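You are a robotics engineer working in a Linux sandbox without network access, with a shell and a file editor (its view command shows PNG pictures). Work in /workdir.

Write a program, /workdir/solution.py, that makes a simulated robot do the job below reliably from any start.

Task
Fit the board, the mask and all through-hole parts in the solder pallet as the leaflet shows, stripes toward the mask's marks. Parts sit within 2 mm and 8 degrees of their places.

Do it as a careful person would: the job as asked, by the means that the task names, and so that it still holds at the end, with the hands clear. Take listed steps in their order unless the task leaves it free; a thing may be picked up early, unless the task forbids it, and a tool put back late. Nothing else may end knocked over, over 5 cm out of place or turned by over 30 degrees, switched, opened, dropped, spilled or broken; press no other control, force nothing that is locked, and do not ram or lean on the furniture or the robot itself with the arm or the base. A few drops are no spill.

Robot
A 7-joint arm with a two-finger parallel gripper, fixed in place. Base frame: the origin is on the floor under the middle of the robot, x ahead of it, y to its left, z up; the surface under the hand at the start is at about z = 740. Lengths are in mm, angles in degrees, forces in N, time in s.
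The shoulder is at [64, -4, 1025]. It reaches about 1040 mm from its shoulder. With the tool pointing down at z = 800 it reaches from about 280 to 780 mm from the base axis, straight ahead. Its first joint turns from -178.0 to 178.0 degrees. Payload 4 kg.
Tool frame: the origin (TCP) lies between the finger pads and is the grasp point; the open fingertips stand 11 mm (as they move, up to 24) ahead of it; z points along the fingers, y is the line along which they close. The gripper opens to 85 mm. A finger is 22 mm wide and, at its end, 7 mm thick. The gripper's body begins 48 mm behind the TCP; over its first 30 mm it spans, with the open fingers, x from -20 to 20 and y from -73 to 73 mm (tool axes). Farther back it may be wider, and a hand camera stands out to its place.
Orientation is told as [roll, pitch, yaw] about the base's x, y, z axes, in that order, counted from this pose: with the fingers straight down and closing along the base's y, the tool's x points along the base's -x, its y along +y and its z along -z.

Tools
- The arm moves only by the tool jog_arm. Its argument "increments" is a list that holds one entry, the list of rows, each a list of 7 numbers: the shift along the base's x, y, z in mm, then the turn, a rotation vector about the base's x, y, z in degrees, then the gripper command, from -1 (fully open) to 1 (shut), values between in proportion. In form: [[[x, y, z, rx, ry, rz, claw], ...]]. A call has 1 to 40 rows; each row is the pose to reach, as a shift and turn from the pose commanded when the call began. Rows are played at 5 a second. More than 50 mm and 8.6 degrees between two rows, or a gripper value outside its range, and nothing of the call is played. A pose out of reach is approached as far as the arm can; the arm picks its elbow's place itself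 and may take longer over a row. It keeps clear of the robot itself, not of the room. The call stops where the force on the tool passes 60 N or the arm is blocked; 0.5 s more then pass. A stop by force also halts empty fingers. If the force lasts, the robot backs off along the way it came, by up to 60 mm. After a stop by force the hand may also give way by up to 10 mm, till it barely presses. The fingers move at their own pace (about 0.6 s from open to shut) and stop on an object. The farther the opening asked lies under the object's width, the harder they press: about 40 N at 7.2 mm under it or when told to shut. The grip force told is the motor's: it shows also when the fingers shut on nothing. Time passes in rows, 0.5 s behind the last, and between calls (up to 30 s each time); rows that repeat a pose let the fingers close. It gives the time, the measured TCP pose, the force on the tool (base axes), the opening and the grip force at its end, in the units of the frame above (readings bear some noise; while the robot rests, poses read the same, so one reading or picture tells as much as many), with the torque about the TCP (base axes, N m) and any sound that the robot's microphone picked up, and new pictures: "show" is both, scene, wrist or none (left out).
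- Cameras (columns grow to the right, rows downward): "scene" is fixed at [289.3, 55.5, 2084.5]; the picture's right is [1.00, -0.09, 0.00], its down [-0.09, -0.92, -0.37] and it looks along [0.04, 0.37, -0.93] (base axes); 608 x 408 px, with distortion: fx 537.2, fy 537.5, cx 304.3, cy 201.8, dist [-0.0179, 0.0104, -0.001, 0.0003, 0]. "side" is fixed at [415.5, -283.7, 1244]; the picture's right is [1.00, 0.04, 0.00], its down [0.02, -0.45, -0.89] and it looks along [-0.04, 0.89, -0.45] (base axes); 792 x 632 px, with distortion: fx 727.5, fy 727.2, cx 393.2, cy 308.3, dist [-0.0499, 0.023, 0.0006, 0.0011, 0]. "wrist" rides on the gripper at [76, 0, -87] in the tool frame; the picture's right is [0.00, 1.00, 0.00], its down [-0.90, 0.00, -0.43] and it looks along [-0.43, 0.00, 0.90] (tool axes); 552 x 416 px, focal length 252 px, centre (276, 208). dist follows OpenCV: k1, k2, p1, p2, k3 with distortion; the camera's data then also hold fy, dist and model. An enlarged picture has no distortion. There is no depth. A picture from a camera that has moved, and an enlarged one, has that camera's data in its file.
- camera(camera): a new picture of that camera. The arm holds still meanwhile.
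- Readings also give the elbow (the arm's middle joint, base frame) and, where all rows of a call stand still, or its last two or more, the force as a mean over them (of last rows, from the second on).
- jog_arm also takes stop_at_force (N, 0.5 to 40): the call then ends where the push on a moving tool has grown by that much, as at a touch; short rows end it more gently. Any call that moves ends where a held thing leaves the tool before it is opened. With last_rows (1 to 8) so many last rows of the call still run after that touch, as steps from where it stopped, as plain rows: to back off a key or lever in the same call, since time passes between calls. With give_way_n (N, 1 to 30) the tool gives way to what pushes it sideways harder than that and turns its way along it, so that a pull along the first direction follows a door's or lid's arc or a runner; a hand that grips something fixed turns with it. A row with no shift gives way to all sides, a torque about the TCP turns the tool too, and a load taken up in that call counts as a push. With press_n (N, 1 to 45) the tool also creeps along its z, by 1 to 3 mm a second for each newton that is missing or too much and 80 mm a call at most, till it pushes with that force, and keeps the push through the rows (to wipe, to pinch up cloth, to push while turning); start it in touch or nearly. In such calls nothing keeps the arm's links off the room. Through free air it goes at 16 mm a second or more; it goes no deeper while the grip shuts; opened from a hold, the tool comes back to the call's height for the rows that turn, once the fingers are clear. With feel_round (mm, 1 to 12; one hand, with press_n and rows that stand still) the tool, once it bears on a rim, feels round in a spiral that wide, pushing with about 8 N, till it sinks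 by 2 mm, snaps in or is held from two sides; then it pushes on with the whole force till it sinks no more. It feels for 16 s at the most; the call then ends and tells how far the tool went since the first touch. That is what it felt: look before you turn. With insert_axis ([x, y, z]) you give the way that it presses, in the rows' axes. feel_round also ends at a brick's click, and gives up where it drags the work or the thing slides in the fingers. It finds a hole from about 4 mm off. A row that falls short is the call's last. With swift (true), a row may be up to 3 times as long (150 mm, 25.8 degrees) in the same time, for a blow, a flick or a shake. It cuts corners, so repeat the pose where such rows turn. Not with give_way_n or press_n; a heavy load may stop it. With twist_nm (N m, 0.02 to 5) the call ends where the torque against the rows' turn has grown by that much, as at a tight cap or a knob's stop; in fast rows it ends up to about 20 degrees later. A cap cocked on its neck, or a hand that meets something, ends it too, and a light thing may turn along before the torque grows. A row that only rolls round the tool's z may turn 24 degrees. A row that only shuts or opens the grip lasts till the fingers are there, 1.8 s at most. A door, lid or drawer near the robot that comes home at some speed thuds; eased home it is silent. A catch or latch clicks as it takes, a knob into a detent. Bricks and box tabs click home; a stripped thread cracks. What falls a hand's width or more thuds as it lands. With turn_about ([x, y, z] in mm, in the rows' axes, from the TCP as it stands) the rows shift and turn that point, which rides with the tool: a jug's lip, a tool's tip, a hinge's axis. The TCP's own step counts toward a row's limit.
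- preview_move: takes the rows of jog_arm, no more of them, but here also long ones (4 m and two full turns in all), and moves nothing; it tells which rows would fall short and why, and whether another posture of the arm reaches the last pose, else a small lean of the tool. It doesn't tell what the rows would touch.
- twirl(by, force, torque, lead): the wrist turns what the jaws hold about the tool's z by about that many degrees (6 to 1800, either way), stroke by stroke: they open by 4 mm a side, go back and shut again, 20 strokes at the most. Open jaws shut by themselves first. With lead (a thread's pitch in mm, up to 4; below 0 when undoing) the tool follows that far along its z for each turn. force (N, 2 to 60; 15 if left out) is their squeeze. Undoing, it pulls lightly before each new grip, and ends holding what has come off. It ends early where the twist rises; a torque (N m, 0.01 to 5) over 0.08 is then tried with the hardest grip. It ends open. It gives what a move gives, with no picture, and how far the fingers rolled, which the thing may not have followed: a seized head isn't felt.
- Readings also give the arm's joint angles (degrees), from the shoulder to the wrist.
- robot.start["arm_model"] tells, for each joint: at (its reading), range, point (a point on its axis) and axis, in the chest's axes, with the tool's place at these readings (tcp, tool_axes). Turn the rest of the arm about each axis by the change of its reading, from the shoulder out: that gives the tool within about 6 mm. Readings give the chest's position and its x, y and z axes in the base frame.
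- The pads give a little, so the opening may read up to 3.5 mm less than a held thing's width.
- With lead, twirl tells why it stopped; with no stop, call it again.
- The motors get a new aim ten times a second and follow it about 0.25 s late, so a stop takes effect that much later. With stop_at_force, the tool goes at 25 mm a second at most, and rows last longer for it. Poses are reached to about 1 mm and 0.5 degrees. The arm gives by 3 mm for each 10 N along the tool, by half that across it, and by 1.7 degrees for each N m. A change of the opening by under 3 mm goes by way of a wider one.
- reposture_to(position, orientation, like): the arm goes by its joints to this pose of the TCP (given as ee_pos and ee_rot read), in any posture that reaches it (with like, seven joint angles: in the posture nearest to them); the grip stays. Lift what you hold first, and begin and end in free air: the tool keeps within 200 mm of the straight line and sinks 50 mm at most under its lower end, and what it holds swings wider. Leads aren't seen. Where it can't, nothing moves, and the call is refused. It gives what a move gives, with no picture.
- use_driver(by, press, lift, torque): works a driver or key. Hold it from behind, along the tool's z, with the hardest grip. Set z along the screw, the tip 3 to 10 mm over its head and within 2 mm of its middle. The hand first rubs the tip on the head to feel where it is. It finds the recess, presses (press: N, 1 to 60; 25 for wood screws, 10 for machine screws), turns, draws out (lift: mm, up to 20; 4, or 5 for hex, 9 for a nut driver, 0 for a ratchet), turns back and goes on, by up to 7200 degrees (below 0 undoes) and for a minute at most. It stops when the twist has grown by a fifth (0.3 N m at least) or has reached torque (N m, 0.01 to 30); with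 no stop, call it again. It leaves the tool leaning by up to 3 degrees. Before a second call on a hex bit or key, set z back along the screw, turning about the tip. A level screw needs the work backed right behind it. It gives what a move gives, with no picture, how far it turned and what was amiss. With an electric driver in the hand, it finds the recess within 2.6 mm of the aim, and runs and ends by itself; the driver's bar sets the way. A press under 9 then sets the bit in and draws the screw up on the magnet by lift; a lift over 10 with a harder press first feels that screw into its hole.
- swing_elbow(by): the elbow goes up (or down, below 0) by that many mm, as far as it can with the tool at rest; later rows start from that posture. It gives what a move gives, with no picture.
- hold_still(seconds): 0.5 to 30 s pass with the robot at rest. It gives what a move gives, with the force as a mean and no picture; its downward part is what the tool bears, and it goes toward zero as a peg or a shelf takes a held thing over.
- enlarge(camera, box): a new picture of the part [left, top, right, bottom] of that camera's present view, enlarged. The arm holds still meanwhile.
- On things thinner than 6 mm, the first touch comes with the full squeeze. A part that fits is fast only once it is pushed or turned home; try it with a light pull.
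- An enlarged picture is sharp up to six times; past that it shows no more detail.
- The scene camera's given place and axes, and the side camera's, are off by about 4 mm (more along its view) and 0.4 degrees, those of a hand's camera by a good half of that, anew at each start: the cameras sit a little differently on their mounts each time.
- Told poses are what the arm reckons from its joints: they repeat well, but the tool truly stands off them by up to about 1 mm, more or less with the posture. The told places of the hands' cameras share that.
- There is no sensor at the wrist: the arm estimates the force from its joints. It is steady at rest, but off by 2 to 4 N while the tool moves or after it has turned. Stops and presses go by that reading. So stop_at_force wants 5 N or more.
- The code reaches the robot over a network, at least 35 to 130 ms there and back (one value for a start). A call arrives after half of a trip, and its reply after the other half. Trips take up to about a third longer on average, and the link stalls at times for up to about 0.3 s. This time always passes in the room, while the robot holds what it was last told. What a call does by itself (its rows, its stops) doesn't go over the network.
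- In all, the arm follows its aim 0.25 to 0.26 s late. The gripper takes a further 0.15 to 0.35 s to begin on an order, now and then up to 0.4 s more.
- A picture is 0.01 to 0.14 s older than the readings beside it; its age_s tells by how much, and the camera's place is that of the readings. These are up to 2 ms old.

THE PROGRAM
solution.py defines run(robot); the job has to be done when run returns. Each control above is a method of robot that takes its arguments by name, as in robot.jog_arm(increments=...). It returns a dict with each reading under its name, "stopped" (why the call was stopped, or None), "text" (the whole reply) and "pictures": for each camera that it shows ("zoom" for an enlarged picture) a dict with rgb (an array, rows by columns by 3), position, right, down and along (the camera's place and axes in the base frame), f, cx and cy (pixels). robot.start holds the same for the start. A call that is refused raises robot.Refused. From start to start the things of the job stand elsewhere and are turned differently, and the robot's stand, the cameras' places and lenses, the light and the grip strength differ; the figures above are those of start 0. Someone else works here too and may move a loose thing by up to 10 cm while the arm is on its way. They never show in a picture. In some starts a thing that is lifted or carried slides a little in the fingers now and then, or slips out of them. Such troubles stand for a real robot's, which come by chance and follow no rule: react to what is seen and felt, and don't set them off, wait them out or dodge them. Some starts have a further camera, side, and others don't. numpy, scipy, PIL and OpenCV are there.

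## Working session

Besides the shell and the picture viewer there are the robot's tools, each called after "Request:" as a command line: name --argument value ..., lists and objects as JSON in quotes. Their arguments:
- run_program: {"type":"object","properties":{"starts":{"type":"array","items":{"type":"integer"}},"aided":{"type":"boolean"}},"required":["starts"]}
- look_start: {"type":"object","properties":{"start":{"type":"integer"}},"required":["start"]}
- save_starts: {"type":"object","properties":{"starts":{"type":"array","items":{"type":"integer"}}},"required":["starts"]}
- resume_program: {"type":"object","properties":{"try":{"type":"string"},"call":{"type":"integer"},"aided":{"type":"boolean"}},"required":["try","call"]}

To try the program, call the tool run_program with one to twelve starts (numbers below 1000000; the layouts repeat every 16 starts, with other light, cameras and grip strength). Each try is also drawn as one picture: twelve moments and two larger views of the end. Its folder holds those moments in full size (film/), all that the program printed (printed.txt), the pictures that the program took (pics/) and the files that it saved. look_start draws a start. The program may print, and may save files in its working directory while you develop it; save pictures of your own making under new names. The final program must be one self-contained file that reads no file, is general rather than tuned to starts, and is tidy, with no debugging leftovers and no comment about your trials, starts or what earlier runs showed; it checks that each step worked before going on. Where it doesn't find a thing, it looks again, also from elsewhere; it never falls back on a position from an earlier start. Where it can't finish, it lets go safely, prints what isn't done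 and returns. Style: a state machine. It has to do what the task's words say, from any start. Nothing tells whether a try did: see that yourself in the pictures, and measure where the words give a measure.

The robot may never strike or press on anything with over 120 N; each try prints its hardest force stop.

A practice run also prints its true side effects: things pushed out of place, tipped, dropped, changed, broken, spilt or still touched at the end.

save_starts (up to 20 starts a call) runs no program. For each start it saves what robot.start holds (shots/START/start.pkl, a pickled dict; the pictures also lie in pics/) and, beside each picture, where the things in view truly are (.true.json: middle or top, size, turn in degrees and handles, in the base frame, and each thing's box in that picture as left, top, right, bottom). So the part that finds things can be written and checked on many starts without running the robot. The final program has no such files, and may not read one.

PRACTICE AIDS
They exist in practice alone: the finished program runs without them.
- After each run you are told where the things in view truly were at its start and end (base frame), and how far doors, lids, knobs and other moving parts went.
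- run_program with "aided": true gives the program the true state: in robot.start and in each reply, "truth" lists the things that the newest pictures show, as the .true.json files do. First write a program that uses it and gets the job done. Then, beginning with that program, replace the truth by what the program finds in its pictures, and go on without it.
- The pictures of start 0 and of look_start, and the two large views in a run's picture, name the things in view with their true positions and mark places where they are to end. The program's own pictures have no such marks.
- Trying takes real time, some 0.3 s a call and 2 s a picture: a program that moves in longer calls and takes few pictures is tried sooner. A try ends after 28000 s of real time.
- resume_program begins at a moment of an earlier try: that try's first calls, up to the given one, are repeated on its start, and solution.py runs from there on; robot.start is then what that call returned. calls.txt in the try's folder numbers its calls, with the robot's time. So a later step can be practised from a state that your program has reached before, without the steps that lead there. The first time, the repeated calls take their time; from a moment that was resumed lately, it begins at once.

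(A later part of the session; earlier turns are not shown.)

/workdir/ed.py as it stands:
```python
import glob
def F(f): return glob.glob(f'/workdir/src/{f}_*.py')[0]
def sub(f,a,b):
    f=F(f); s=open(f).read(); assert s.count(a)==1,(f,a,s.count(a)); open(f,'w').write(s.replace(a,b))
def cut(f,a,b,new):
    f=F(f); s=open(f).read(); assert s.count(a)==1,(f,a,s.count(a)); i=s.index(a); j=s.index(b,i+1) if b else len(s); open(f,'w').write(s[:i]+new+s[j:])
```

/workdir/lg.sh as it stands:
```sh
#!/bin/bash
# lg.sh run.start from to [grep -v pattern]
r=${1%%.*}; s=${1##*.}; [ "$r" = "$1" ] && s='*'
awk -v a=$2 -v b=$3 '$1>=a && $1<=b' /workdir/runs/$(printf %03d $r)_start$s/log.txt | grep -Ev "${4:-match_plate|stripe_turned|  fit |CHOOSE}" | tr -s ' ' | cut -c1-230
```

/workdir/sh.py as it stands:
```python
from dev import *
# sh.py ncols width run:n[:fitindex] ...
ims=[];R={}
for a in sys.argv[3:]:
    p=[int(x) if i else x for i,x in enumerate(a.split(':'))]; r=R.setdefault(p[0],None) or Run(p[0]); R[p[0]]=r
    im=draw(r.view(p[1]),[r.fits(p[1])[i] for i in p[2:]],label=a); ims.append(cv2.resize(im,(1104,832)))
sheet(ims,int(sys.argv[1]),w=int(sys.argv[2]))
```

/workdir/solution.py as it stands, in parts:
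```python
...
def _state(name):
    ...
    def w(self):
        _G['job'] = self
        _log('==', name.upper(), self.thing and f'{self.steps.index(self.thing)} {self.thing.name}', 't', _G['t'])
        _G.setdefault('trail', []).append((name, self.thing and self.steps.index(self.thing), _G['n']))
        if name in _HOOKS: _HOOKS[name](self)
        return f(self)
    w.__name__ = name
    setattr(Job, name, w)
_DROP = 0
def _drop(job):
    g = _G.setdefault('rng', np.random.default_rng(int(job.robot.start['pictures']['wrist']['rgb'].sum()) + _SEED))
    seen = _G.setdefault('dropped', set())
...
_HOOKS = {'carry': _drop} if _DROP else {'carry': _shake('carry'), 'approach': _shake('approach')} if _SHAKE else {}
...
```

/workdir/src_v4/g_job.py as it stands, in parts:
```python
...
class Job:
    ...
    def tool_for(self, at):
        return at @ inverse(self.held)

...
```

Request:
run_program --starts '[113,115,121,130,140,151]' --aided true

```text
start 113: the program ran to its end; ended at 71 s after 38 calls; force stops 0; side effects: psu board is still touched; picture: runs/019_start113/film.png
truly, at the start (base frame, mm): black solder pallet middle [357.0, 650.0, 751.0], turned -50.0 degrees; green power board middle [33.0, 735.0, 754.0], turned -43.0 degrees; beige placing mask middle [167.0, 874.0, 754.0], turned -40.0 degrees; blue transformer middle [572.0, 454.0, 762.0], turned -69.0 degrees; large black capacitor middle [521.0, 435.0, 765.0], turned -69.0 degrees; large black capacitor middle [541.0, 384.0, 765.0], turned -69.0 degrees; large black capacitor middle [560.0, 334.0, 765.0], turned -69.0 degrees; purple capacitor middle [615.0, 342.0, 761.0], turned -69.0 degrees; purple capacitor middle [630.0, 303.0, 761.0], turned -69.0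 degrees; upright ring choke middle [596.0, 391.0, 764.0], turned -69.0 degrees; yellow film capacitor middle [579.0, 285.0, 758.0], turned -69.0 degrees; yellow film capacitor middle [540.0, 270.0, 758.0], turned -69.0 degrees; black power relay middle [482.0, 420.0, 758.0], turned -69.0 degrees; black power relay middle [501.0, 369.0, 758.0], turned -69.0 degrees; black power relay middle [521.0, 319.0, 758.0], turned -69.0 degrees; grey screw terminal middle [445.0, 405.0, 757.0], turned -69.0 degrees
truly, at the end (base frame, mm): black solder pallet middle [357.0, 650.0, 751.0], turned -50.0 degrees; green power board middle [300.0, 601.0, 809.0], turned -50.0 degrees; beige placing mask middle [167.0, 874.0, 754.0], turned -40.0 degrees; blue transformer middle [572.0, 454.0, 762.0], turned -69.0 degrees; large black capacitor middle [521.0, 435.0, 765.0], turned -69.0 degrees; large black capacitor middle [541.0, 384.0, 765.0], turned -69.0 degrees; large black capacitor middle [560.0, 334.0, 765.0], turned -69.0 degrees; purple capacitor middle [615.0, 342.0, 761.0], turned -69.0 degrees; purple capacitor middle [630.0, 303.0, 761.0], turned -69.0 degrees; upright ring choke middle [596.0, 391.0, 764.0], turned -69.0 degrees; yellow film capacitor middle [579.0, 285.0, 758.0], turned -69.0 degrees; yellow film capacitor middle [540.0, 270.0, 758.0], turned -69.0 degrees; black power relay middle [482.0, 420.0, 758.0], turned -69.0 degrees; black power relay middle [501.0, 369.0, 758.0], turned -69.0 degrees; black power relay middle [521.0, 319.0, 758.0], turned -69.0 degrees; grey screw terminal middle [445.0, 405.0, 757.0], turned -69.0 degrees
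Traceback (most recent call last):
  File "solution.py", line 2050, in run
    try: _run(_Robot(robot))
         ~~~~^^^^^^^^^^^^^^^
  File "solution.py", line 1950, in run
    Job(robot).run()
    ~~~~~~~~~~~~~~^^
  File "solution.py", line 1719, in run
    state = state()
  File "solution.py", line 2010, in w
    return f(self)
  File "solution.py", line 1842, in insert
    arm, seated = self.arm, arm.tool_for(self.berth.at)
                            ^^^
UnboundLocalError: cannot access local variable 'arm' where it is not associated with a value

0 loc appro Sboar loc appro grasp carry Spall align carry align inser
calls 38 t 70.9 real 68 cpu 9

start 115: the program ran to its end; ended at 76 s after 42 calls; force stops 0; side effects: psu board is still touched; picture: runs/019_start115/film.png
truly, at the start (base frame, mm): black solder pallet middle [323.0, 596.0, 751.0], turned -42.0 degrees; green power board middle [29.0, 721.0, 754.0], turned -49.0 degrees; beige placing mask middle [168.0, 859.0, 754.0], turned -40.0 degrees; blue transformer middle [509.0, 466.0, 762.0], turned -36.0 degrees; large black capacitor middle [477.0, 422.0, 765.0], turned -36.0 degrees; large black capacitor middle [521.0, 391.0, 765.0], turned -36.0 degrees; large black capacitor middle [565.0, 359.0, 765.0], turned -36.0 degrees; purple capacitor middle [606.0, 396.0, 761.0], turned -36.0 degrees; purple capacitor middle [641.0, 372.0, 761.0], turned -36.0 degrees; upright ring choke middle [564.0, 427.0, 764.0], turned -36.0 degrees; yellow film capacitor middle [608.0, 329.0, 758.0], turned -36.0 degrees; yellow film capacitor middle [583.0, 295.0, 758.0], turned -36.0 degrees; black power relay middle [453.0, 388.0, 758.0], turned -36.0 degrees; black power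 relay middle [497.0, 357.0, 758.0], turned -36.0 degrees; black power relay middle [541.0, 325.0, 758.0], turned -36.0 degrees; grey screw terminal middle [430.0, 355.0, 757.0], turned -36.0 degrees
truly, at the end (base frame, mm): black solder pallet middle [323.0, 596.0, 751.0], turned -42.0 degrees; green power board middle [280.0, 547.0, 809.0], turned -42.0 degrees; beige placing mask middle [168.0, 859.0, 754.0], turned -40.0 degrees; blue transformer middle [509.0, 466.0, 762.0], turned -36.0 degrees; large black capacitor middle [477.0, 422.0, 765.0], turned -36.0 degrees; large black capacitor middle [521.0, 391.0, 765.0], turned -36.0 degrees; large black capacitor middle [565.0, 359.0, 765.0], turned -36.0 degrees; purple capacitor middle [606.0, 396.0, 761.0], turned -36.0 degrees; purple capacitor middle [641.0, 372.0, 761.0], turned -36.0 degrees; upright ring choke middle [564.0, 427.0, 764.0], turned -36.0 degrees; yellow film capacitor middle [608.0, 329.0, 758.0], turned -36.0 degrees; yellow film capacitor middle [583.0, 295.0, 758.0], turned -36.0 degrees; black power relay middle [453.0, 388.0, 758.0], turned -36.0 degrees; black power relay middle [497.0, 357.0, 758.0], turned -36.0 degrees; black power relay middle [541.0, 325.0, 758.0], turned -36.0 degrees; grey screw terminal middle [430.0, 355.0, 757.0], turned -36.0 degrees
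Traceback (most recent call last):
  File "solution.py", line 2050, in run
    try: _run(_Robot(robot))
         ~~~~^^^^^^^^^^^^^^^
  File "solution.py", line 1950, in run
    Job(robot).run()
    ~~~~~~~~~~~~~~^^
  File "solution.py", line 1719, in run
    state = state()
  File "solution.py", line 2010, in w
    return f(self)
  File "solution.py", line 1842, in insert
    arm, seated = self.arm, arm.tool_for(self.berth.at)
                            ^^^
UnboundLocalError: cannot access local variable 'arm' where it is not associated with a value

0 loc appro Sboar loc appro grasp carry Spall align carry align inser
calls 42 t 75.3 real 76 cpu 9

start 121: the program ran to its end; ended at 75 s after 39 calls; force stops 0; side effects: psu board is still touched; picture: runs/019_start121/film.png
truly, at the start (base frame, mm): black solder pallet middle [369.0, 636.0, 751.0], turned -49.0 degrees; green power board middle [49.0, 762.0, 754.0], turned -46.0 degrees; beige placing mask middle [192.0, 871.0, 754.0], turned -41.0 degrees; blue transformer middle [485.0, 466.0, 762.0], turned -41.0 degrees; large black capacitor middle [449.0, 425.0, 765.0], turned -41.0 degrees; large black capacitor middle [490.0, 389.0, 765.0], turned -41.0 degrees; large black capacitor middle [531.0, 354.0, 765.0], turned -41.0 degrees; purple capacitor middle [576.0, 387.0, 761.0], turned -41.0 degrees; purple capacitor middle [607.0, 360.0, 761.0], turned -41.0 degrees; upright ring choke middle [536.0, 421.0, 764.0], turned -41.0 degrees; yellow film capacitor middle [570.0, 320.0, 758.0], turned -41.0 degrees; yellow film capacitor middle [543.0, 288.0, 758.0], turned -41.0 degrees; black power relay middle [422.0, 393.0, 758.0], turned -41.0 degrees; black power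 relay middle [463.0, 358.0, 758.0], turned -41.0 degrees; black power relay middle [504.0, 322.0, 758.0], turned -41.0 degrees; grey screw terminal middle [396.0, 363.0, 757.0], turned -41.0 degrees
truly, at the end (base frame, mm): black solder pallet middle [369.0, 636.0, 751.0], turned -49.0 degrees; green power board middle [320.0, 594.0, 808.0], turned -49.0 degrees; beige placing mask middle [192.0, 871.0, 754.0], turned -41.0 degrees; blue transformer middle [485.0, 466.0, 762.0], turned -41.0 degrees; large black capacitor middle [449.0, 425.0, 765.0], turned -41.0 degrees; large black capacitor middle [490.0, 389.0, 765.0], turned -41.0 degrees; large black capacitor middle [531.0, 354.0, 765.0], turned -41.0 degrees; purple capacitor middle [576.0, 387.0, 761.0], turned -41.0 degrees; purple capacitor middle [607.0, 360.0, 761.0], turned -41.0 degrees; upright ring choke middle [536.0, 421.0, 764.0], turned -41.0 degrees; yellow film capacitor middle [570.0, 320.0, 758.0], turned -41.0 degrees; yellow film capacitor middle [543.0, 288.0, 758.0], turned -41.0 degrees; black power relay middle [422.0, 393.0, 758.0], turned -41.0 degrees; black power relay middle [463.0, 358.0, 758.0], turned -41.0 degrees; black power relay middle [504.0, 322.0, 758.0], turned -41.0 degrees; grey screw terminal middle [396.0, 363.0, 757.0], turned -41.0 degrees
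Traceback (most recent call last):
  File "solution.py", line 2050, in run
    try: _run(_Robot(robot))
         ~~~~^^^^^^^^^^^^^^^
  File "solution.py", line 1950, in run
    Job(robot).run()
    ~~~~~~~~~~~~~~^^
  File "solution.py", line 1719, in run
    state = state()
  File "solution.py", line 2010, in w
    return f(self)
  File "solution.py", line 1842, in insert
    arm, seated = self.arm, arm.tool_for(self.berth.at)
                            ^^^
UnboundLocalError: cannot access local variable 'arm' where it is not associated with a value

0 loc appro Sboar loc appro grasp carry Spall align carry align inser
calls 39 t 74.8 real 75 cpu 8

start 130: the program ran to its end; ended at 76 s after 39 calls; force stops 0; side effects: psu board is still touched; picture: runs/019_start130/film.png
truly, at the start (base frame, mm): black solder pallet middle [349.0, 633.0, 751.0], turned -34.0 degrees; green power board middle [38.0, 737.0, 754.0], turned -52.0 degrees; beige placing mask middle [175.0, 864.0, 754.0], turned -48.0 degrees; blue transformer middle [553.0, 512.0, 762.0], turned -49.0 degrees; large black capacitor middle [513.0, 476.0, 765.0], turned -49.0 degrees; large black capacitor middle [549.0, 436.0, 765.0], turned -49.0 degrees; large black capacitor middle [584.0, 395.0, 765.0], turned -49.0 degrees; purple capacitor middle [633.0, 422.0, 761.0], turned -49.0 degrees; purple capacitor middle [661.0, 391.0, 761.0], turned -49.0 degrees; upright ring choke middle [598.0, 461.0, 764.0], turned -49.0 degrees; yellow film capacitor middle [619.0, 356.0, 758.0], turned -49.0 degrees; yellow film capacitor middle [587.0, 329.0, 758.0], turned -49.0 degrees; black power relay middle [481.0, 449.0, 758.0], turned -49.0 degrees; black power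 relay middle [517.0, 408.0, 758.0], turned -49.0 degrees; black power relay middle [553.0, 368.0, 758.0], turned -49.0 degrees; grey screw terminal middle [451.0, 422.0, 757.0], turned -49.0 degrees
truly, at the end (base frame, mm): black solder pallet middle [349.0, 633.0, 751.0], turned -34.0 degrees; green power board middle [312.0, 579.0, 809.0], turned -34.0 degrees; beige placing mask middle [175.0, 864.0, 754.0], turned -48.0 degrees; blue transformer middle [553.0, 512.0, 762.0], turned -49.0 degrees; large black capacitor middle [513.0, 476.0, 765.0], turned -49.0 degrees; large black capacitor middle [549.0, 436.0, 765.0], turned -49.0 degrees; large black capacitor middle [584.0, 395.0, 765.0], turned -49.0 degrees; purple capacitor middle [633.0, 422.0, 761.0], turned -49.0 degrees; purple capacitor middle [661.0, 391.0, 761.0], turned -49.0 degrees; upright ring choke middle [598.0, 461.0, 764.0], turned -49.0 degrees; yellow film capacitor middle [619.0, 356.0, 758.0], turned -49.0 degrees; yellow film capacitor middle [587.0, 329.0, 758.0], turned -49.0 degrees; black power relay middle [481.0, 449.0, 758.0], turned -49.0 degrees; black power relay middle [517.0, 408.0, 758.0], turned -49.0 degrees; black power relay middle [553.0, 368.0, 758.0], turned -49.0 degrees; grey screw terminal middle [451.0, 422.0, 757.0], turned -49.0 degrees
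Traceback (most recent call last):
  File "solution.py", line 2050, in run
    try: _run(_Robot(robot))
         ~~~~^^^^^^^^^^^^^^^
  File "solution.py", line 1950, in run
    Job(robot).run()
    ~~~~~~~~~~~~~~^^
  File "solution.py", line 1719, in run
    state = state()
  File "solution.py", line 2010, in w
    return f(self)
  File "solution.py", line 1842, in insert
    arm, seated = self.arm, arm.tool_for(self.berth.at)
                            ^^^
UnboundLocalError: cannot access local variable 'arm' where it is not associated with a value

0 loc appro Sboar loc appro grasp carry Spall align carry align inser
calls 39 t 75.7 real 71 cpu 9

start 140: the program ran to its end; ended at 70 s after 38 calls; force stops 0; side effects: psu board is still touched; picture: runs/019_start140/film.png
truly, at the start (base frame, mm): black solder pallet middle [312.0, 618.0, 751.0], turned -52.0 degrees; green power board middle [29.0, 734.0, 754.0], turned -45.0 degrees; beige placing mask middle [163.0, 854.0, 754.0], turned -44.0 degrees; blue transformer middle [486.0, 472.0, 762.0], turned -50.0 degrees; large black capacitor middle [445.0, 437.0, 765.0], turned -50.0 degrees; large black capacitor middle [480.0, 396.0, 765.0], turned -50.0 degrees; large black capacitor middle [515.0, 355.0, 765.0], turned -50.0 degrees; purple capacitor middle [564.0, 381.0, 761.0], turned -50.0 degrees; purple capacitor middle [591.0, 349.0, 761.0], turned -50.0 degrees; upright ring choke middle [530.0, 420.0, 764.0], turned -50.0 degrees; yellow film capacitor middle [548.0, 315.0, 758.0], turned -50.0 degrees; yellow film capacitor middle [516.0, 288.0, 758.0], turned -50.0 degrees; black power relay middle [413.0, 410.0, 758.0], turned -50.0 degrees; black power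 relay middle [448.0, 369.0, 758.0], turned -50.0 degrees; black power relay middle [483.0, 328.0, 758.0], turned -50.0 degrees; grey screw terminal middle [382.0, 384.0, 757.0], turned -50.0 degrees
truly, at the end (base frame, mm): black solder pallet middle [312.0, 618.0, 751.0], turned -52.0 degrees; green power board middle [261.0, 578.0, 810.0], turned -52.0 degrees; beige placing mask middle [163.0, 854.0, 754.0], turned -44.0 degrees; blue transformer middle [486.0, 472.0, 762.0], turned -50.0 degrees; large black capacitor middle [445.0, 437.0, 765.0], turned -50.0 degrees; large black capacitor middle [480.0, 396.0, 765.0], turned -50.0 degrees; large black capacitor middle [515.0, 355.0, 765.0], turned -50.0 degrees; purple capacitor middle [564.0, 381.0, 761.0], turned -50.0 degrees; purple capacitor middle [591.0, 349.0, 761.0], turned -50.0 degrees; upright ring choke middle [530.0, 420.0, 764.0], turned -50.0 degrees; yellow film capacitor middle [548.0, 315.0, 758.0], turned -50.0 degrees; yellow film capacitor middle [516.0, 288.0, 758.0], turned -50.0 degrees; black power relay middle [413.0, 410.0, 758.0], turned -50.0 degrees; black power relay middle [448.0, 369.0, 758.0], turned -50.0 degrees; black power relay middle [483.0, 328.0, 758.0], turned -50.0 degrees; grey screw terminal middle [382.0, 384.0, 757.0], turned -50.0 degrees
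Traceback (most recent call last):
  File "solution.py", line 2050, in run
    try: _run(_Robot(robot))
         ~~~~^^^^^^^^^^^^^^^
  File "solution.py", line 1950, in run
    Job(robot).run()
    ~~~~~~~~~~~~~~^^
  File "solution.py", line 1719, in run
    state = state()
  File "solution.py", line 2010, in w
    return f(self)
  File "solution.py", line 1842, in insert
    arm, seated = self.arm, arm.tool_for(self.berth.at)
                            ^^^
UnboundLocalError: cannot access local variable 'arm' where it is not associated with a value

0 loc appro Sboar loc appro grasp carry Spall align carry align inser
calls 38 t 69.8 real 73 cpu 9

start 151: the program ran to its end; ended at 78 s after 43 calls; force stops 0; side effects: psu board is still touched; picture: runs/019_start151/film.png
truly, at the start (base frame, mm): black solder pallet middle [339.0, 627.0, 751.0], turned -55.0 degrees; green power board middle [40.0, 732.0, 754.0], turned -36.0 degrees; beige placing mask middle [170.0, 863.0, 754.0], turned -45.0 degrees; blue transformer middle [554.0, 500.0, 762.0], turned -52.0 degrees; large black capacitor middle [511.0, 467.0, 765.0], turned -52.0 degrees; large black capacitor middle [544.0, 424.0, 765.0], turned -52.0 degrees; large black capacitor middle [577.0, 382.0, 765.0], turned -52.0 degrees; purple capacitor middle [627.0, 405.0, 761.0], turned -52.0 degrees; purple capacitor middle [652.0, 372.0, 761.0], turned -52.0 degrees; upright ring choke middle [595.0, 446.0, 764.0], turned -52.0 degrees; yellow film capacitor middle [608.0, 340.0, 758.0], turned -52.0 degrees; yellow film capacitor middle [575.0, 315.0, 758.0], turned -52.0 degrees; black power relay middle [478.0, 442.0, 758.0], turned -52.0 degrees; black power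 relay middle [510.0, 399.0, 758.0], turned -52.0 degrees; black power relay middle [543.0, 356.0, 758.0], turned -52.0 degrees; grey screw terminal middle [446.0, 417.0, 757.0], turned -52.0 degrees
truly, at the end (base frame, mm): black solder pallet middle [339.0, 627.0, 751.0], turned -55.0 degrees; green power board middle [286.0, 589.0, 809.0], turned -54.0 degrees; beige placing mask middle [170.0, 863.0, 754.0], turned -45.0 degrees; blue transformer middle [554.0, 500.0, 762.0], turned -52.0 degrees; large black capacitor middle [511.0, 467.0, 765.0], turned -52.0 degrees; large black capacitor middle [544.0, 424.0, 765.0], turned -52.0 degrees; large black capacitor middle [577.0, 382.0, 765.0], turned -52.0 degrees; purple capacitor middle [627.0, 405.0, 761.0], turned -52.0 degrees; purple capacitor middle [652.0, 372.0, 761.0], turned -52.0 degrees; upright ring choke middle [595.0, 446.0, 764.0], turned -52.0 degrees; yellow film capacitor middle [608.0, 340.0, 758.0], turned -52.0 degrees; yellow film capacitor middle [575.0, 315.0, 758.0], turned -52.0 degrees; black power relay middle [478.0, 442.0, 758.0], turned -52.0 degrees; black power relay middle [510.0, 399.0, 758.0], turned -52.0 degrees; black power relay middle [543.0, 356.0, 758.0], turned -52.0 degrees; grey screw terminal middle [446.0, 417.0, 757.0], turned -52.0 degrees
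Traceback (most recent call last):
  File "solution.py", line 2050, in run
    try: _run(_Robot(robot))
         ~~~~^^^^^^^^^^^^^^^
  File "solution.py", line 1950, in run
    Job(robot).run()
    ~~~~~~~~~~~~~~^^
  File "solution.py", line 1719, in run
    state = state()
  File "solution.py", line 2010, in w
    return f(self)
  File "solution.py", line 1842, in insert
    arm, seated = self.arm, arm.tool_for(self.berth.at)
                            ^^^
UnboundLocalError: cannot access local variable 'arm' where it is not associated with a value

0 loc appro Sboar loc appro grasp carry Spall align carry align inser
calls 43 t 77.4 real 80 cpu 10
```

```bash
cd /workdir && python3 - <<'EOF'
from ed import *
sub('g','arm, seated = self.arm, arm.tool_for(self.berth.at)','arm, seated = self.arm, self.arm.tool_for(self.berth.at)')
sub('z',"""        if name in _HOOKS: _HOOKS[name](self)
""","""        if name in _HOOKS: _HOOKS[name](self)
        if name == 'insert' and self.steps.index(self.thing) in _PUT_BACK: _PUT_BACK.remove(self.steps.index(self.thing)); return self.put_back
""")
sub('z',"_DROP = 0\n","_DROP = 0\n_PUT_BACK = [1, 3, 8]\n")
EOF
./build.sh; python3 -m pyflakes solution.py 2>&1 | head; python3 -m pylint --version 2>&1 | head -1; sed -n '/def grasp/,/def verify/p' src/g_job.py
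```

```text
2061 solution.py
python3.13: No module named pyflakes
python3.13: No module named pylint
    def grasp(self):
        arm, thing, grip = self.arm, self.thing, self.grip
        if not arm.lower(thing.at @ grip.tool) or not self.bench.confirm(thing):
            return self.locate
        distance, angle = apart(arm.tool, thing.at @ grip.tool)
        if angle > 15:
            return self.locate
        if distance > 1.5 or angle > 2:
            arm.lower(thing.at @ grip.tool)
        arm.set_fingers(0)
        if abs(arm.width - grip.width) > 4:
            arm.set_fingers(grip.opening)
            return self.locate
        arm.hold(thing.shape, squared(thing.at, thing.shape, arm.tool))
        self.origin, self.inspected, self.jams = Berth(None, thing.at, 0, 1), False, 0
        thing.at, thing.in_tray = None, False
        return self.carry

    def carry(self):
        """Takes the thing over its berth; a plate stays to one side, so that the pallet shows."""
        arm, goal = self.arm, self.berth.at
        if not self.thing.is_part:
            goal = pose(-65 * unit(arm.tool_for(goal)[:3, 0] * (1, 1, 0))) @ goal
        arm.slide(raised(arm.aim, 8), 4)
        arm.travel(arm.cleared(arm.tool_for(goal)))
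        return self.align

    def align(self):
        """Measures how the thing sits in the fingers and where its berth is."""
        arm, bench, thing = self.arm, self.bench, self.thing
        view, aimed, plate = arm.look(), self.berth.at, self.berth.plate
        arm.hold(thing.shape, bench.in_hand(thing, view, self.jams > 0))
        view.screens = arm.screens()
        track = bench.track_tray if plate is bench.tray else bench.track_pallet
        if plate and not track(view) and not bench.locate_plate(plate):
            return self.put_back
        self.berth = choose_berth(arm.held, round(arm.width), self.berth, self.berths, bench.besides(), bench.fence)
        return self.carry if apart(aimed, self.berth.at)[0] > 8 and self.may_try(thing) else self.insert

    def insert(self):
        arm, seated = self.arm, self.arm.tool_for(self.berth.at)
        arm.travel(arm.cleared(seated))
        if arm.lower(raised(seated, 15)):
            arm.lower(raised(seated, -2), 2, 18)
        return self.release if self.height_left() < 2.1 else self.coax

    def coax(self):
        """Feels for the holes. If that fails it lifts and looks again, and at last lets go to grip anew."""
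        if self.thing.is_part and tilt_of(self.berth.at) < 5 and self.height_left() < MASK_TOP + 2:
            self.arm.feel_in()
        self.jams += 1
        tolerated = (2.3, 2.3, 6, MASK_TOP + PIN + 6)[min(self.jams, 4) - 1]
        if self.height_left() < tolerated:
            return self.release
        return self.carry if self.jams < 5 else self.put_back

    def put_back(self):
        """Makes for the place where the thing was picked up."""
        if self.berth is self.origin:
            return self.set_down
        self.berth, self.berths, self.jams = self.origin, [self.origin], 1
        self.attempts[self.thing] += 2
        return self.carry

    def release(self):
        arm, thing = self.arm, self.thing
        width = round(arm.width)
        thing.at = self.berth.at
        self.attempts[thing, self.berths.index(self.berth)] += 1
        _, tool = letting_go(arm.tool, width, self.bench.besides(thing))
        arm.slide(arm.tool)
        arm.opening, arm.load = width + LET_GO, None
        arm.play([arm.aim] * 2 + [tool] * 2)
        arm.slide(arm.cleared(raised(tool, 20)), 8)
        if self.jams:
            arm.settle()
        return self.review if self.berth is self.origin else self.locate if self.berth.detour else self.verify

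    def review(self):
        """Finds the pallet anew, with nothing in the hand to hide it."""
        self.arm.withdraw()
        return self.locate if self.bench.locate_plate(self.bench.pallet) else self.retire

    def verify(self):
```

Request:
run_program --starts '[113,115,121,130,140]' --aided true

```text
start 113: the program ran to its end; ended at 1035 s after 522 calls; force stops 0; side effects: none; picture: runs/020_start113/film.png
truly, at the start (base frame, mm): black solder pallet middle [357.0, 650.0, 751.0], turned -50.0 degrees; green power board middle [33.0, 735.0, 754.0], turned -43.0 degrees; beige placing mask middle [167.0, 874.0, 754.0], turned -40.0 degrees; blue transformer middle [572.0, 454.0, 762.0], turned -69.0 degrees; large black capacitor middle [521.0, 435.0, 765.0], turned -69.0 degrees; large black capacitor middle [541.0, 384.0, 765.0], turned -69.0 degrees; large black capacitor middle [560.0, 334.0, 765.0], turned -69.0 degrees; purple capacitor middle [615.0, 342.0, 761.0], turned -69.0 degrees; purple capacitor middle [630.0, 303.0, 761.0], turned -69.0 degrees; upright ring choke middle [596.0, 391.0, 764.0], turned -69.0 degrees; yellow film capacitor middle [579.0, 285.0, 758.0], turned -69.0 degrees; yellow film capacitor middle [540.0, 270.0, 758.0], turned -69.0 degrees; black power relay middle [482.0, 420.0, 758.0], turned -69.0 degrees; black power relay middle [501.0, 369.0, 758.0], turned -69.0 degrees; black power relay middle [521.0, 319.0, 758.0], turned -69.0 degrees; grey screw terminal middle [445.0, 405.0, 757.0], turned -69.0 degrees
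truly, at the end (base frame, mm): black solder pallet middle [358.0, 650.0, 751.0], turned -50.0 degrees; green power board middle [351.0, 645.0, 770.0], turned -50.0 degrees; beige placing mask middle [167.0, 874.0, 754.0], turned -40.0 degrees; blue transformer middle [572.0, 454.0, 762.0], turned -69.0 degrees; large black capacitor middle [521.0, 435.0, 765.0], turned -69.0 degrees; large black capacitor middle [541.0, 384.0, 765.0], turned -69.0 degrees; large black capacitor middle [560.0, 334.0, 765.0], turned -69.0 degrees; purple capacitor middle [615.0, 342.0, 761.0], turned -69.0 degrees; purple capacitor middle [630.0, 303.0, 761.0], turned -69.0 degrees; upright ring choke middle [596.0, 391.0, 764.0], turned -69.0 degrees; yellow film capacitor middle [579.0, 285.0, 758.0], turned -69.0 degrees; yellow film capacitor middle [540.0, 270.0, 758.0], turned -69.0 degrees; black power relay middle [482.0, 420.0, 758.0], turned -69.0 degrees; black power relay middle [501.0, 369.0, 758.0], turned -69.0 degrees; black power relay middle [521.0, 319.0, 758.0], turned -69.0 degrees; grey screw terminal middle [445.0, 405.0, 757.0], turned -69.0 degrees
Not fitted: board, mask, transformer, large capacitor, large capacitor, large capacitor, purple capacitor, purple capacitor, ring choke, film capacitor, film capacitor, relay, relay, relay, screw terminal, screw terminal, screw terminal
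0 loc appro Sboar loc appro grasp carry Spall align carry align inser coax carry align inser coax carry align inser coax carry align inser coax ok loc MOVE coax carry align inser coax carry align inser coax carry align inser coax ok loc MOVE coax carry align inser coax carry align inser coax carry align inser coax ok loc MOVE coax carry align inser coax carry align inser coax carry align inser coax 
calls 522 t 1034.5 real 1351 cpu 213

start 115: the program ran to its end; ended at 1111 s after 599 calls; force stops 0; side effects: none; picture: runs/020_start115/film.png
truly, at the start (base frame, mm): black solder pallet middle [323.0, 596.0, 751.0], turned -42.0 degrees; green power board middle [29.0, 721.0, 754.0], turned -49.0 degrees; beige placing mask middle [168.0, 859.0, 754.0], turned -40.0 degrees; blue transformer middle [509.0, 466.0, 762.0], turned -36.0 degrees; large black capacitor middle [477.0, 422.0, 765.0], turned -36.0 degrees; large black capacitor middle [521.0, 391.0, 765.0], turned -36.0 degrees; large black capacitor middle [565.0, 359.0, 765.0], turned -36.0 degrees; purple capacitor middle [606.0, 396.0, 761.0], turned -36.0 degrees; purple capacitor middle [641.0, 372.0, 761.0], turned -36.0 degrees; upright ring choke middle [564.0, 427.0, 764.0], turned -36.0 degrees; yellow film capacitor middle [608.0, 329.0, 758.0], turned -36.0 degrees; yellow film capacitor middle [583.0, 295.0, 758.0], turned -36.0 degrees; black power relay middle [453.0, 388.0, 758.0], turned -36.0 degrees; black power relay middle [497.0, 357.0, 758.0], turned -36.0 degrees; black power relay middle [541.0, 325.0, 758.0], turned -36.0 degrees; grey screw terminal middle [430.0, 355.0, 757.0], turned -36.0 degrees
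truly, at the end (base frame, mm): black solder pallet middle [324.0, 596.0, 751.0], turned -42.0 degrees; green power board middle [324.0, 596.0, 764.0], turned -42.0 degrees; beige placing mask middle [324.0, 596.0, 766.0], turned -42.0 degrees; blue transformer middle [298.0, 684.0, 765.0], turned -42.0 degrees; large black capacitor middle [339.0, 646.0, 768.0], turned -41.0 degrees; large black capacitor middle [374.0, 615.0, 768.0], turned -42.0 degrees; large black capacitor middle [408.0, 585.0, 768.0], turned -42.0 degrees; purple capacitor middle [369.0, 566.0, 764.0], turned -41.0 degrees; purple capacitor middle [394.0, 543.0, 764.0], turned -41.0 degrees; upright ring choke middle [270.0, 655.0, 767.0], turned -42.0 degrees; yellow film capacitor middle [244.0, 634.0, 761.0], turned -42.0 degrees; yellow film capacitor middle [276.0, 605.0, 761.0], turned -42.0 degrees; black power relay middle [306.0, 577.0, 761.0], turned -42.0 degrees; black power relay middle [369.0, 521.0, 761.0], turned -42.0 degrees; black power relay middle [338.0, 550.0, 761.0], turned -42.0 degrees; grey screw terminal middle [252.0, 580.0, 760.0], turned -42.0 degrees
All is fitted.
0 loc appro Sboar loc appro grasp carry Spall align carry align inser ok
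1 loc appro Smask loc appro grasp carry Spall align carry align inser put_b carry align inser relea revie loc MOVE ok
2 appro grasp carry Spall align carry align inser coax ok
3 appro grasp carry Spall align carry align inser put_b carry align inser relea revie loc MOVE ok
5 appro Stray loc MOVE ok
6 appro grasp carry Spall align carry align inser coax ok
8 appro Stray loc appro grasp carry Spall align inser put_b carry align inser relea revie loc MOVE relea loc MOVE ok
9 appro grasp carry Spall align carry align inser ok
11 appro grasp carry Spall align carry align inser ok
12 appro grasp carry Spall align carry align inser ok
15 appro Stray loc appro grasp carry Spall align carry align inser ok
16 appro Stray loc appro grasp carry Spall align carry align inser ok
calls 599 t 1111.1 real 1483 cpu 252

start 121: the program ran to its end; ended at 1524 s after 729 calls; force stops 0; side effects: none; picture: runs/020_start121/film.png
truly, at the start (base frame, mm): black solder pallet middle [369.0, 636.0, 751.0], turned -49.0 degrees; green power board middle [49.0, 762.0, 754.0], turned -46.0 degrees; beige placing mask middle [192.0, 871.0, 754.0], turned -41.0 degrees; blue transformer middle [485.0, 466.0, 762.0], turned -41.0 degrees; large black capacitor middle [449.0, 425.0, 765.0], turned -41.0 degrees; large black capacitor middle [490.0, 389.0, 765.0], turned -41.0 degrees; large black capacitor middle [531.0, 354.0, 765.0], turned -41.0 degrees; purple capacitor middle [576.0, 387.0, 761.0], turned -41.0 degrees; purple capacitor middle [607.0, 360.0, 761.0], turned -41.0 degrees; upright ring choke middle [536.0, 421.0, 764.0], turned -41.0 degrees; yellow film capacitor middle [570.0, 320.0, 758.0], turned -41.0 degrees; yellow film capacitor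 middle [543.0, 288.0, 758.0], turned -41.0 degrees; black power relay middle [422.0, 393.0, 758.0], turned -41.0 degrees; black power relay middle [463.0, 358.0, 758.0], turned -41.0 degrees; black power relay middle [504.0, 322.0, 758.0], turned -41.0 degrees; grey screw terminal middle [396.0, 363.0, 757.0], turned -41.0 degrees
truly, at the end (base frame, mm): black solder pallet middle [369.0, 636.0, 751.0], turned -49.0 degrees; green power board middle [370.0, 636.0, 764.0], turned -49.0 degrees; beige placing mask middle [369.0, 636.0, 766.0], turned -49.0 degrees; blue transformer middle [354.0, 727.0, 765.0], turned -49.0 degrees; large black capacitor middle [391.0, 685.0, 768.0], turned -49.0 degrees; large black capacitor middle [421.0, 650.0, 768.0], turned -48.0 degrees; large black capacitor middle [452.0, 615.0, 768.0], turned -52.0 degrees; purple capacitor middle [411.0, 601.0, 764.0], turned -48.0 degrees; purple capacitor middle [433.0, 575.0, 764.0], turned -49.0 degrees; upright ring choke middle [323.0, 702.0, 767.0], turned -49.0 degrees; yellow film capacitor middle [295.0, 684.0, 761.0], turned -49.0 degrees; yellow film capacitor middle [323.0, 652.0, 761.0], turned -49.0 degrees; black power relay middle [351.0, 620.0, 761.0], turned -49.0 degrees; black power relay middle [406.0, 557.0, 761.0], turned -49.0 degrees; black power relay middle [378.0, 589.0, 761.0], turned -49.0 degrees; grey screw terminal middle [297.0, 630.0, 760.0], turned -49.0 degrees
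REFUSED 80 it found no way there; nothing moved
REFUSED 84 it found no way there; nothing moved
All is fitted.
0 loc appro Sboar loc appro grasp carry Spall align carry align inser ok
1 loc appro Smask loc appro grasp carry Spall align carry align inser put_b carry align inser relea revie loc MOVE ok
2 appro grasp carry Spall align carry align inser ok
3 appro Stray grasp loc MOVE put_b carry align inser relea revie loc MOVE ok
4 appro Stray loc MOVE ok
5 appro Stray loc appro grasp carry Spall align carry align inser coax ok
6 appro Stray loc MOVE ok
7 appro grasp carry Spall align carry align inser coax ok loc MOVE ok
8 appro Stray loc MOVE put_b carry align inser relea revie loc MOVE relea loc MOVE ok
11 appro Stray loc appro grasp carry Spall align carry align inser ok
12 appro grasp carry Spall align carry align inser ok
14 appro Stray loc MOVE ok
15 appro Stray loc MOVE ok
16 appro Stray loc appro grasp carry Spall align carry align inser ok
calls 729 t 1524.4 real 2103 cpu 383

start 130: the program ran to its end; ended at 1241 s after 622 calls; force stops 0; side effects: none; picture: runs/020_start130/film.png
truly, at the start (base frame, mm): black solder pallet middle [349.0, 633.0, 751.0], turned -34.0 degrees; green power board middle [38.0, 737.0, 754.0], turned -52.0 degrees; beige placing mask middle [175.0, 864.0, 754.0], turned -48.0 degrees; blue transformer middle [553.0, 512.0, 762.0], turned -49.0 degrees; large black capacitor middle [513.0, 476.0, 765.0], turned -49.0 degrees; large black capacitor middle [549.0, 436.0, 765.0], turned -49.0 degrees; large black capacitor middle [584.0, 395.0, 765.0], turned -49.0 degrees; purple capacitor middle [633.0, 422.0, 761.0], turned -49.0 degrees; purple capacitor middle [661.0, 391.0, 761.0], turned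 -49.0 degrees; upright ring choke middle [598.0, 461.0, 764.0], turned -49.0 degrees; yellow film capacitor middle [619.0, 356.0, 758.0], turned -49.0 degrees; yellow film capacitor middle [587.0, 329.0, 758.0], turned -49.0 degrees; black power relay middle [481.0, 449.0, 758.0], turned -49.0 degrees; black power relay middle [517.0, 408.0, 758.0], turned -49.0 degrees; black power relay middle [553.0, 368.0, 758.0], turned -49.0 degrees; grey screw terminal middle [451.0, 422.0, 757.0], turned -49.0 degrees
truly, at the end (base frame, mm): black solder pallet middle [349.0, 633.0, 751.0], turned -34.0 degrees; green power board middle [349.0, 633.0, 764.0], turned -34.0 degrees; beige placing mask middle [349.0, 633.0, 766.0], turned -34.0 degrees; blue transformer middle [311.0, 717.0, 765.0], turned -34.0 degrees; large black capacitor middle [357.0, 686.0, 768.0], turned -34.0 degrees; large black capacitor middle [396.0, 660.0, 768.0], turned -34.0 degrees; large black capacitor middle [434.0, 634.0, 768.0], turned -34.0 degrees; purple capacitor middle [398.0, 610.0, 764.0], turned -34.0 degrees; purple capacitor middle [426.0, 591.0, 764.0], turned -34.0 degrees; upright ring choke middle [287.0, 685.0, 767.0], turned -33.0 degrees; yellow film capacitor middle [265.0, 660.0, 761.0], turned -34.0 degrees; yellow film capacitor middle [300.0, 636.0, 761.0], turned -34.0 degrees; black power relay middle [335.0, 613.0, 761.0], turned -34.0 degrees; black power relay middle [405.0, 566.0, 761.0], turned -34.0 degrees; black power relay middle [369.0, 590.0, 761.0], turned -34.0 degrees; grey screw terminal middle [281.0, 608.0, 760.0], turned -34.0 degrees
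All is fitted.
0 loc appro Sboar loc appro grasp carry Spall align carry align inser ok
1 loc appro Smask loc appro grasp carry Spall align carry align inser put_b carry align inser relea revie loc MOVE ok
3 appro grasp carry Spall align carry align inser put_b carry align inser relea revie loc MOVE ok
4 appro grasp carry Spall align carry align inser ok
5 appro Stray loc MOVE ok
6 appro Stray loc MOVE ok
8 appro Stray loc appro grasp carry Spall align carry align inser put_b carry align inser relea revie loc MOVE ok
10 appro Stray loc appro grasp carry Spall align carry align inser ok
11 appro grasp carry Spall align carry align inser ok
13 appro Stray loc appro grasp carry Spall align carry align inser ok
14 appro Stray loc appro grasp carry Spall align carry align inser ok
15 appro Stray loc MOVE ok
16 appro Stray loc appro grasp carry Spall align carry align inser ok
calls 622 t 1241.1 real 1725 cpu 325

start 140: the program ran to its end; ended at 1271 s after 659 calls; force stops 0; side effects: none; picture: runs/020_start140/film.png
truly, at the start (base frame, mm): black solder pallet middle [312.0, 618.0, 751.0], turned -52.0 degrees; green power board middle [29.0, 734.0, 754.0], turned -45.0 degrees; beige placing mask middle [163.0, 854.0, 754.0], turned -44.0 degrees; blue transformer middle [486.0, 472.0, 762.0], turned -50.0 degrees; large black capacitor middle [445.0, 437.0, 765.0], turned -50.0 degrees; large black capacitor middle [480.0, 396.0, 765.0], turned -50.0 degrees; large black capacitor middle [515.0, 355.0, 765.0], turned -50.0 degrees; purple capacitor middle [564.0, 381.0, 761.0], turned -50.0 degrees; purple capacitor middle [591.0, 349.0, 761.0], turned -50.0 degrees; upright ring choke middle [530.0, 420.0, 764.0], turned -50.0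 degrees; yellow film capacitor middle [548.0, 315.0, 758.0], turned -50.0 degrees; yellow film capacitor middle [516.0, 288.0, 758.0], turned -50.0 degrees; black power relay middle [413.0, 410.0, 758.0], turned -50.0 degrees; black power relay middle [448.0, 369.0, 758.0], turned -50.0 degrees; black power relay middle [483.0, 328.0, 758.0], turned -50.0 degrees; grey screw terminal middle [382.0, 384.0, 757.0], turned -50.0 degrees
truly, at the end (base frame, mm): black solder pallet middle [312.0, 618.0, 751.0], turned -52.0 degrees; green power board middle [312.0, 618.0, 764.0], turned -52.0 degrees; beige placing mask middle [312.0, 618.0, 766.0], turned -52.0 degrees; blue transformer middle [302.0, 709.0, 765.0], turned -52.0 degrees; large black capacitor middle [337.0, 665.0, 768.0], turned -52.0 degrees; large black capacitor middle [365.0, 629.0, 768.0], turned -52.0 degrees; large black capacitor middle [393.0, 593.0, 768.0], turned -52.0 degrees; purple capacitor middle [351.0, 580.0, 764.0], turned -52.0 degrees; purple capacitor middle [372.0, 554.0, 764.0], turned -51.0 degrees; upright ring choke middle [269.0, 686.0, 767.0], turned 128.0 degrees; yellow film capacitor middle [240.0, 669.0, 761.0], turned 128.0 degrees; yellow film capacitor middle [267.0, 636.0, 761.0], turned -52.0 degrees; black power relay middle [292.0, 603.0, 761.0], turned -52.0 degrees; black power relay middle [344.0, 536.0, 761.0], turned -52.0 degrees; black power relay middle [318.0, 570.0, 761.0], turned -52.0 degrees; grey screw terminal middle [240.0, 615.0, 760.0], turned -52.0 degrees
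All is fitted.
0 loc appro Sboar loc appro grasp carry Spall align carry align inser ok
1 loc appro Smask loc appro grasp carry Spall align carry align inser put_b carry align inser relea revie loc MOVE ok
2 appro Stray loc MOVE ok
3 MOVE put_b carry align inser relea revie loc MOVE ok
5 appro Stray loc appro grasp carry Spall align carry align inser ok
6 appro Stray loc MOVE ok
8 appro Stray loc MOVE put_b carry align inser relea revie loc MOVE relea loc MOVE ok
9 appro Stray loc appro grasp carry Spall align carry align inser relea loc appro grasp carry align carry align inser relea loc MOVE ok
10 appro grasp carry Spall align carry align inser ok
12 appro grasp carry Spall align carry align inser ok
14 appro grasp carry Spall align carry align inser ok
15 appro grasp carry Spall align carry align inser ok
16 appro grasp carry Spall align carry align inser ok
calls 659 t 1271.3 real 1766 cpu 336
```

```bash
cd /workdir && ./lg.sh 20.113 33 42 "stripe_turned|CHOOSE|fit board" | cut -c1-170; n=$(grep -m1 VERIFY runs/020_start113/log.txt | awk '{print $1}'); ./lg.sh 20.113 $n $((n+6)) "stripe_turned|CHOOSE" | cut -c1-170
```

```text
 33 jog 21 [ 220.5 -150.4 47.4 0. -0. -2. 1. ] -> [229.2, 605.7, 827.5] [-0.2, 25.1, -134.8] F [0.9, 0.0, -0.6] w 30.0 j7 -21 t 68.0 
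 33 == ALIGN 0 board t 68.0
 34 in_hand board = [252.09 582.75 795.85] [ -0.11 0.21 -44.76] slid [0.16 0.52 0.07] [ 0. -0.2 0.05] 
 34 fit pallet = ([297.28 629.33 740.08] [ -0. -0. -44.62], 0.14) d [-0.02 -0.12 -0. ] [-0. -0. -0.01] 
 34 match_plate pallet = ([351.35 643.2 740.08] [ 0. 0. -54.61], 0.33) 
 34 match_plate pallet = ([351.35 643.2 740.08] [ 0. 0. -55.61], 0.32) 
 34 fit pallet = ([348.12 641.7 740.01] [ -0. 0.01 -49.86], 0.80) d [ 0.14 -2.28 -0.08] [-0. 0.01 2.76] 
 35 fit pallet = ([348.31 641.45 739.96] [ -0. 0.01 -49.71], 0.94) d [ 0.32 -0.01 -0.13] [-0. 0.01 0.15] 
 35 track_pallet = True 
 35 choose_berth = Berth 0.00 [348.31 641.45 749.96] [ 0. 0. -49.71] 
 35 == CARRY 0 board t 68.0
 36 jog 5 [0. 0. 8. 0. 0. 0. 1.] -> [229.4, 606.2, 836.2] [-0.2, 25.1, -134.8] F [0.5, -1.7, -1.9] w 30.0 j7 -21 t 70.2 
 37 jog 6 [48.6 18.4 -8. 0.1 -0.2 -5. 1. ] -> [277.8, 624.7, 827.1] [0.0, 25.4, -139.4] F [-0.1, -0.5, -1.5] w 30.0 j7 -23 t 72.0 
 37 == ALIGN 0 board t 72.0
 38 in_hand board = [299. 600.25 795.64] [ 0.2 -0.13 -49.58] slid [ 0.27 -0.17 0.13] [-0.2 0.01 0.05] 
 38 fit pallet = ([350.19 643.35 739.91] [ -0.01 0. -49.64], 0.62) d [-0.23 2.66 -0.05] [-0.01 0. 0.08] 
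 39 fit pallet = ([350.36 643.43 739.93] [ -0.01 0. -49.63], 0.68) d [ 0.05 0.18 -0.03] [-0.01 0. 0.01] 
 39 track_pallet = True 
 39 choose_berth = Berth 0.00 [350.36 643.43 749.93] [ 0. 0. -49.63] 
 39 == INSERT 0 board t 72.0
 40 jog 8 [51.5 43.6 0.1 0.1 0.1 0.2 1. ] -> [329.3, 667.9, 827.9] [-0.4, 25.4, -139.7] F [0.3, -1.1, -0.9] w 30.0 j7 -20 t 74.6 
 41 jog 9 [ 0. 0. -31.1 -0.1 0. 0. 1. ] 14 -> [329.5, 668.5, 796.8] [0.0, 25.2, -139.5] F [-0.4, -0.5, -1.0] w 30.0 j7 -20 t 77.0 
 42 jog 11 [ 0. 0. -17. -0. 0. -0. 1.] 18 -> [330.2, 668.7, 788.0] [0.0, 25.4, -139.5] F [1.4, -0.5, 9.3] w 30.0 j7 -21 t 79.9 
 42 height_left = 6.53 
 42 == COAX 0 board t 79.9
 42 height_left = 6.53 
 42 == CARRY 0 board t 79.9
 68 jog 7 [ 0. 0. 38. -0. -0. -0. 0.2] -> [325.2, 664.5, 813.0] [0.3, 42.7, -139.6] F [-2.0, -0.8, -0.3] w 34.3 j7 -29 t 126.1 
 68 == VERIFY 0 board t 126.1
 69 jog 10 [-19.2 -85.7 52.2 -9.6 24.1 3.2 -1. ] -> [305.9, 578.5, 866.0] [-9.2, 18.2, -141.0] F [-1.2, 0.1, 1.8] w 84.7 j7 -11 t 128.7 
 70 fit pallet = ([350.23 643.27 739.79] [ -0. -0. -49.68], 0.53) d [-0.02 0.85 -0.01] [-0. -0. 0.01] 
 71 fit pallet = ([350.23 643.27 739.8 ] [ -0. -0. -49.7], 0.51) d [-0. 0. -0.01] [-0. -0. -0.02] 
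 71 track_pallet = True 
 71 fit board = ([348.71 640.81 754.91] [ -0.89 0.14 -49.9 ], 0.70) d [ 0.9 -2.75 5.11] [-0.89 0.14 -0.2 ] 
 71 == LOCATE 0 board t 128.7
 72 jog 4 [ 0.6 0.7 9.6 -0.2 -0. -0.1 -1. ] -> [306.4, 579.6, 874.7] [-9.1, 18.2, -140.9] F [-1.8, -1.2, 1.1] w 84.7 j7 -12 t 130.5 
 73 match_plate board = ([285.49 617.03 749.8 ] [ 0. 0. -54.7], 0.20) 
 73 match_plate board = ([287.1 618.22 749.8 ] [ 0. 0. -53.7], 0.18) 
 73 fit board = ([275.4 612.04 738.19] [ -0.15 -0.17 -51.26], 0.20) d [-0.63 -0.57 0.38] [-0.15 -0.17 -0.57] 
 73 match_plate board = ([288.48 617.13 749.8 ] [ 0. 0. 130.3], 0.20) 
 73 match_plate board = ([291.58 619.66 749.8 ] [ 0. 0. 129.3], 0.18) 
 73 fit board = ([278.79 612.66 735.6 ] [ 0.28 -0.12 129.21], 0.17) d [ 0.37 -0.28 0.24] [ 0.28 -0.12 -0.09] 
 74 jog 12 [-71.9 26.5 7.7 -22.2 -33.4 17.7 -1. ] -> [235.2, 605.6, 882.6] [33.0, 19.0, -108.8] F [-0.7, -0.6, -1.7] w 84.7 j7 -26 t 134.3 
```

```bash
cd /workdir && python3 sh.py 2 700 20.113:34:-1 20.113:38:-1 20.113:70:0 20.113:73:0
```

```text
(no output)
```

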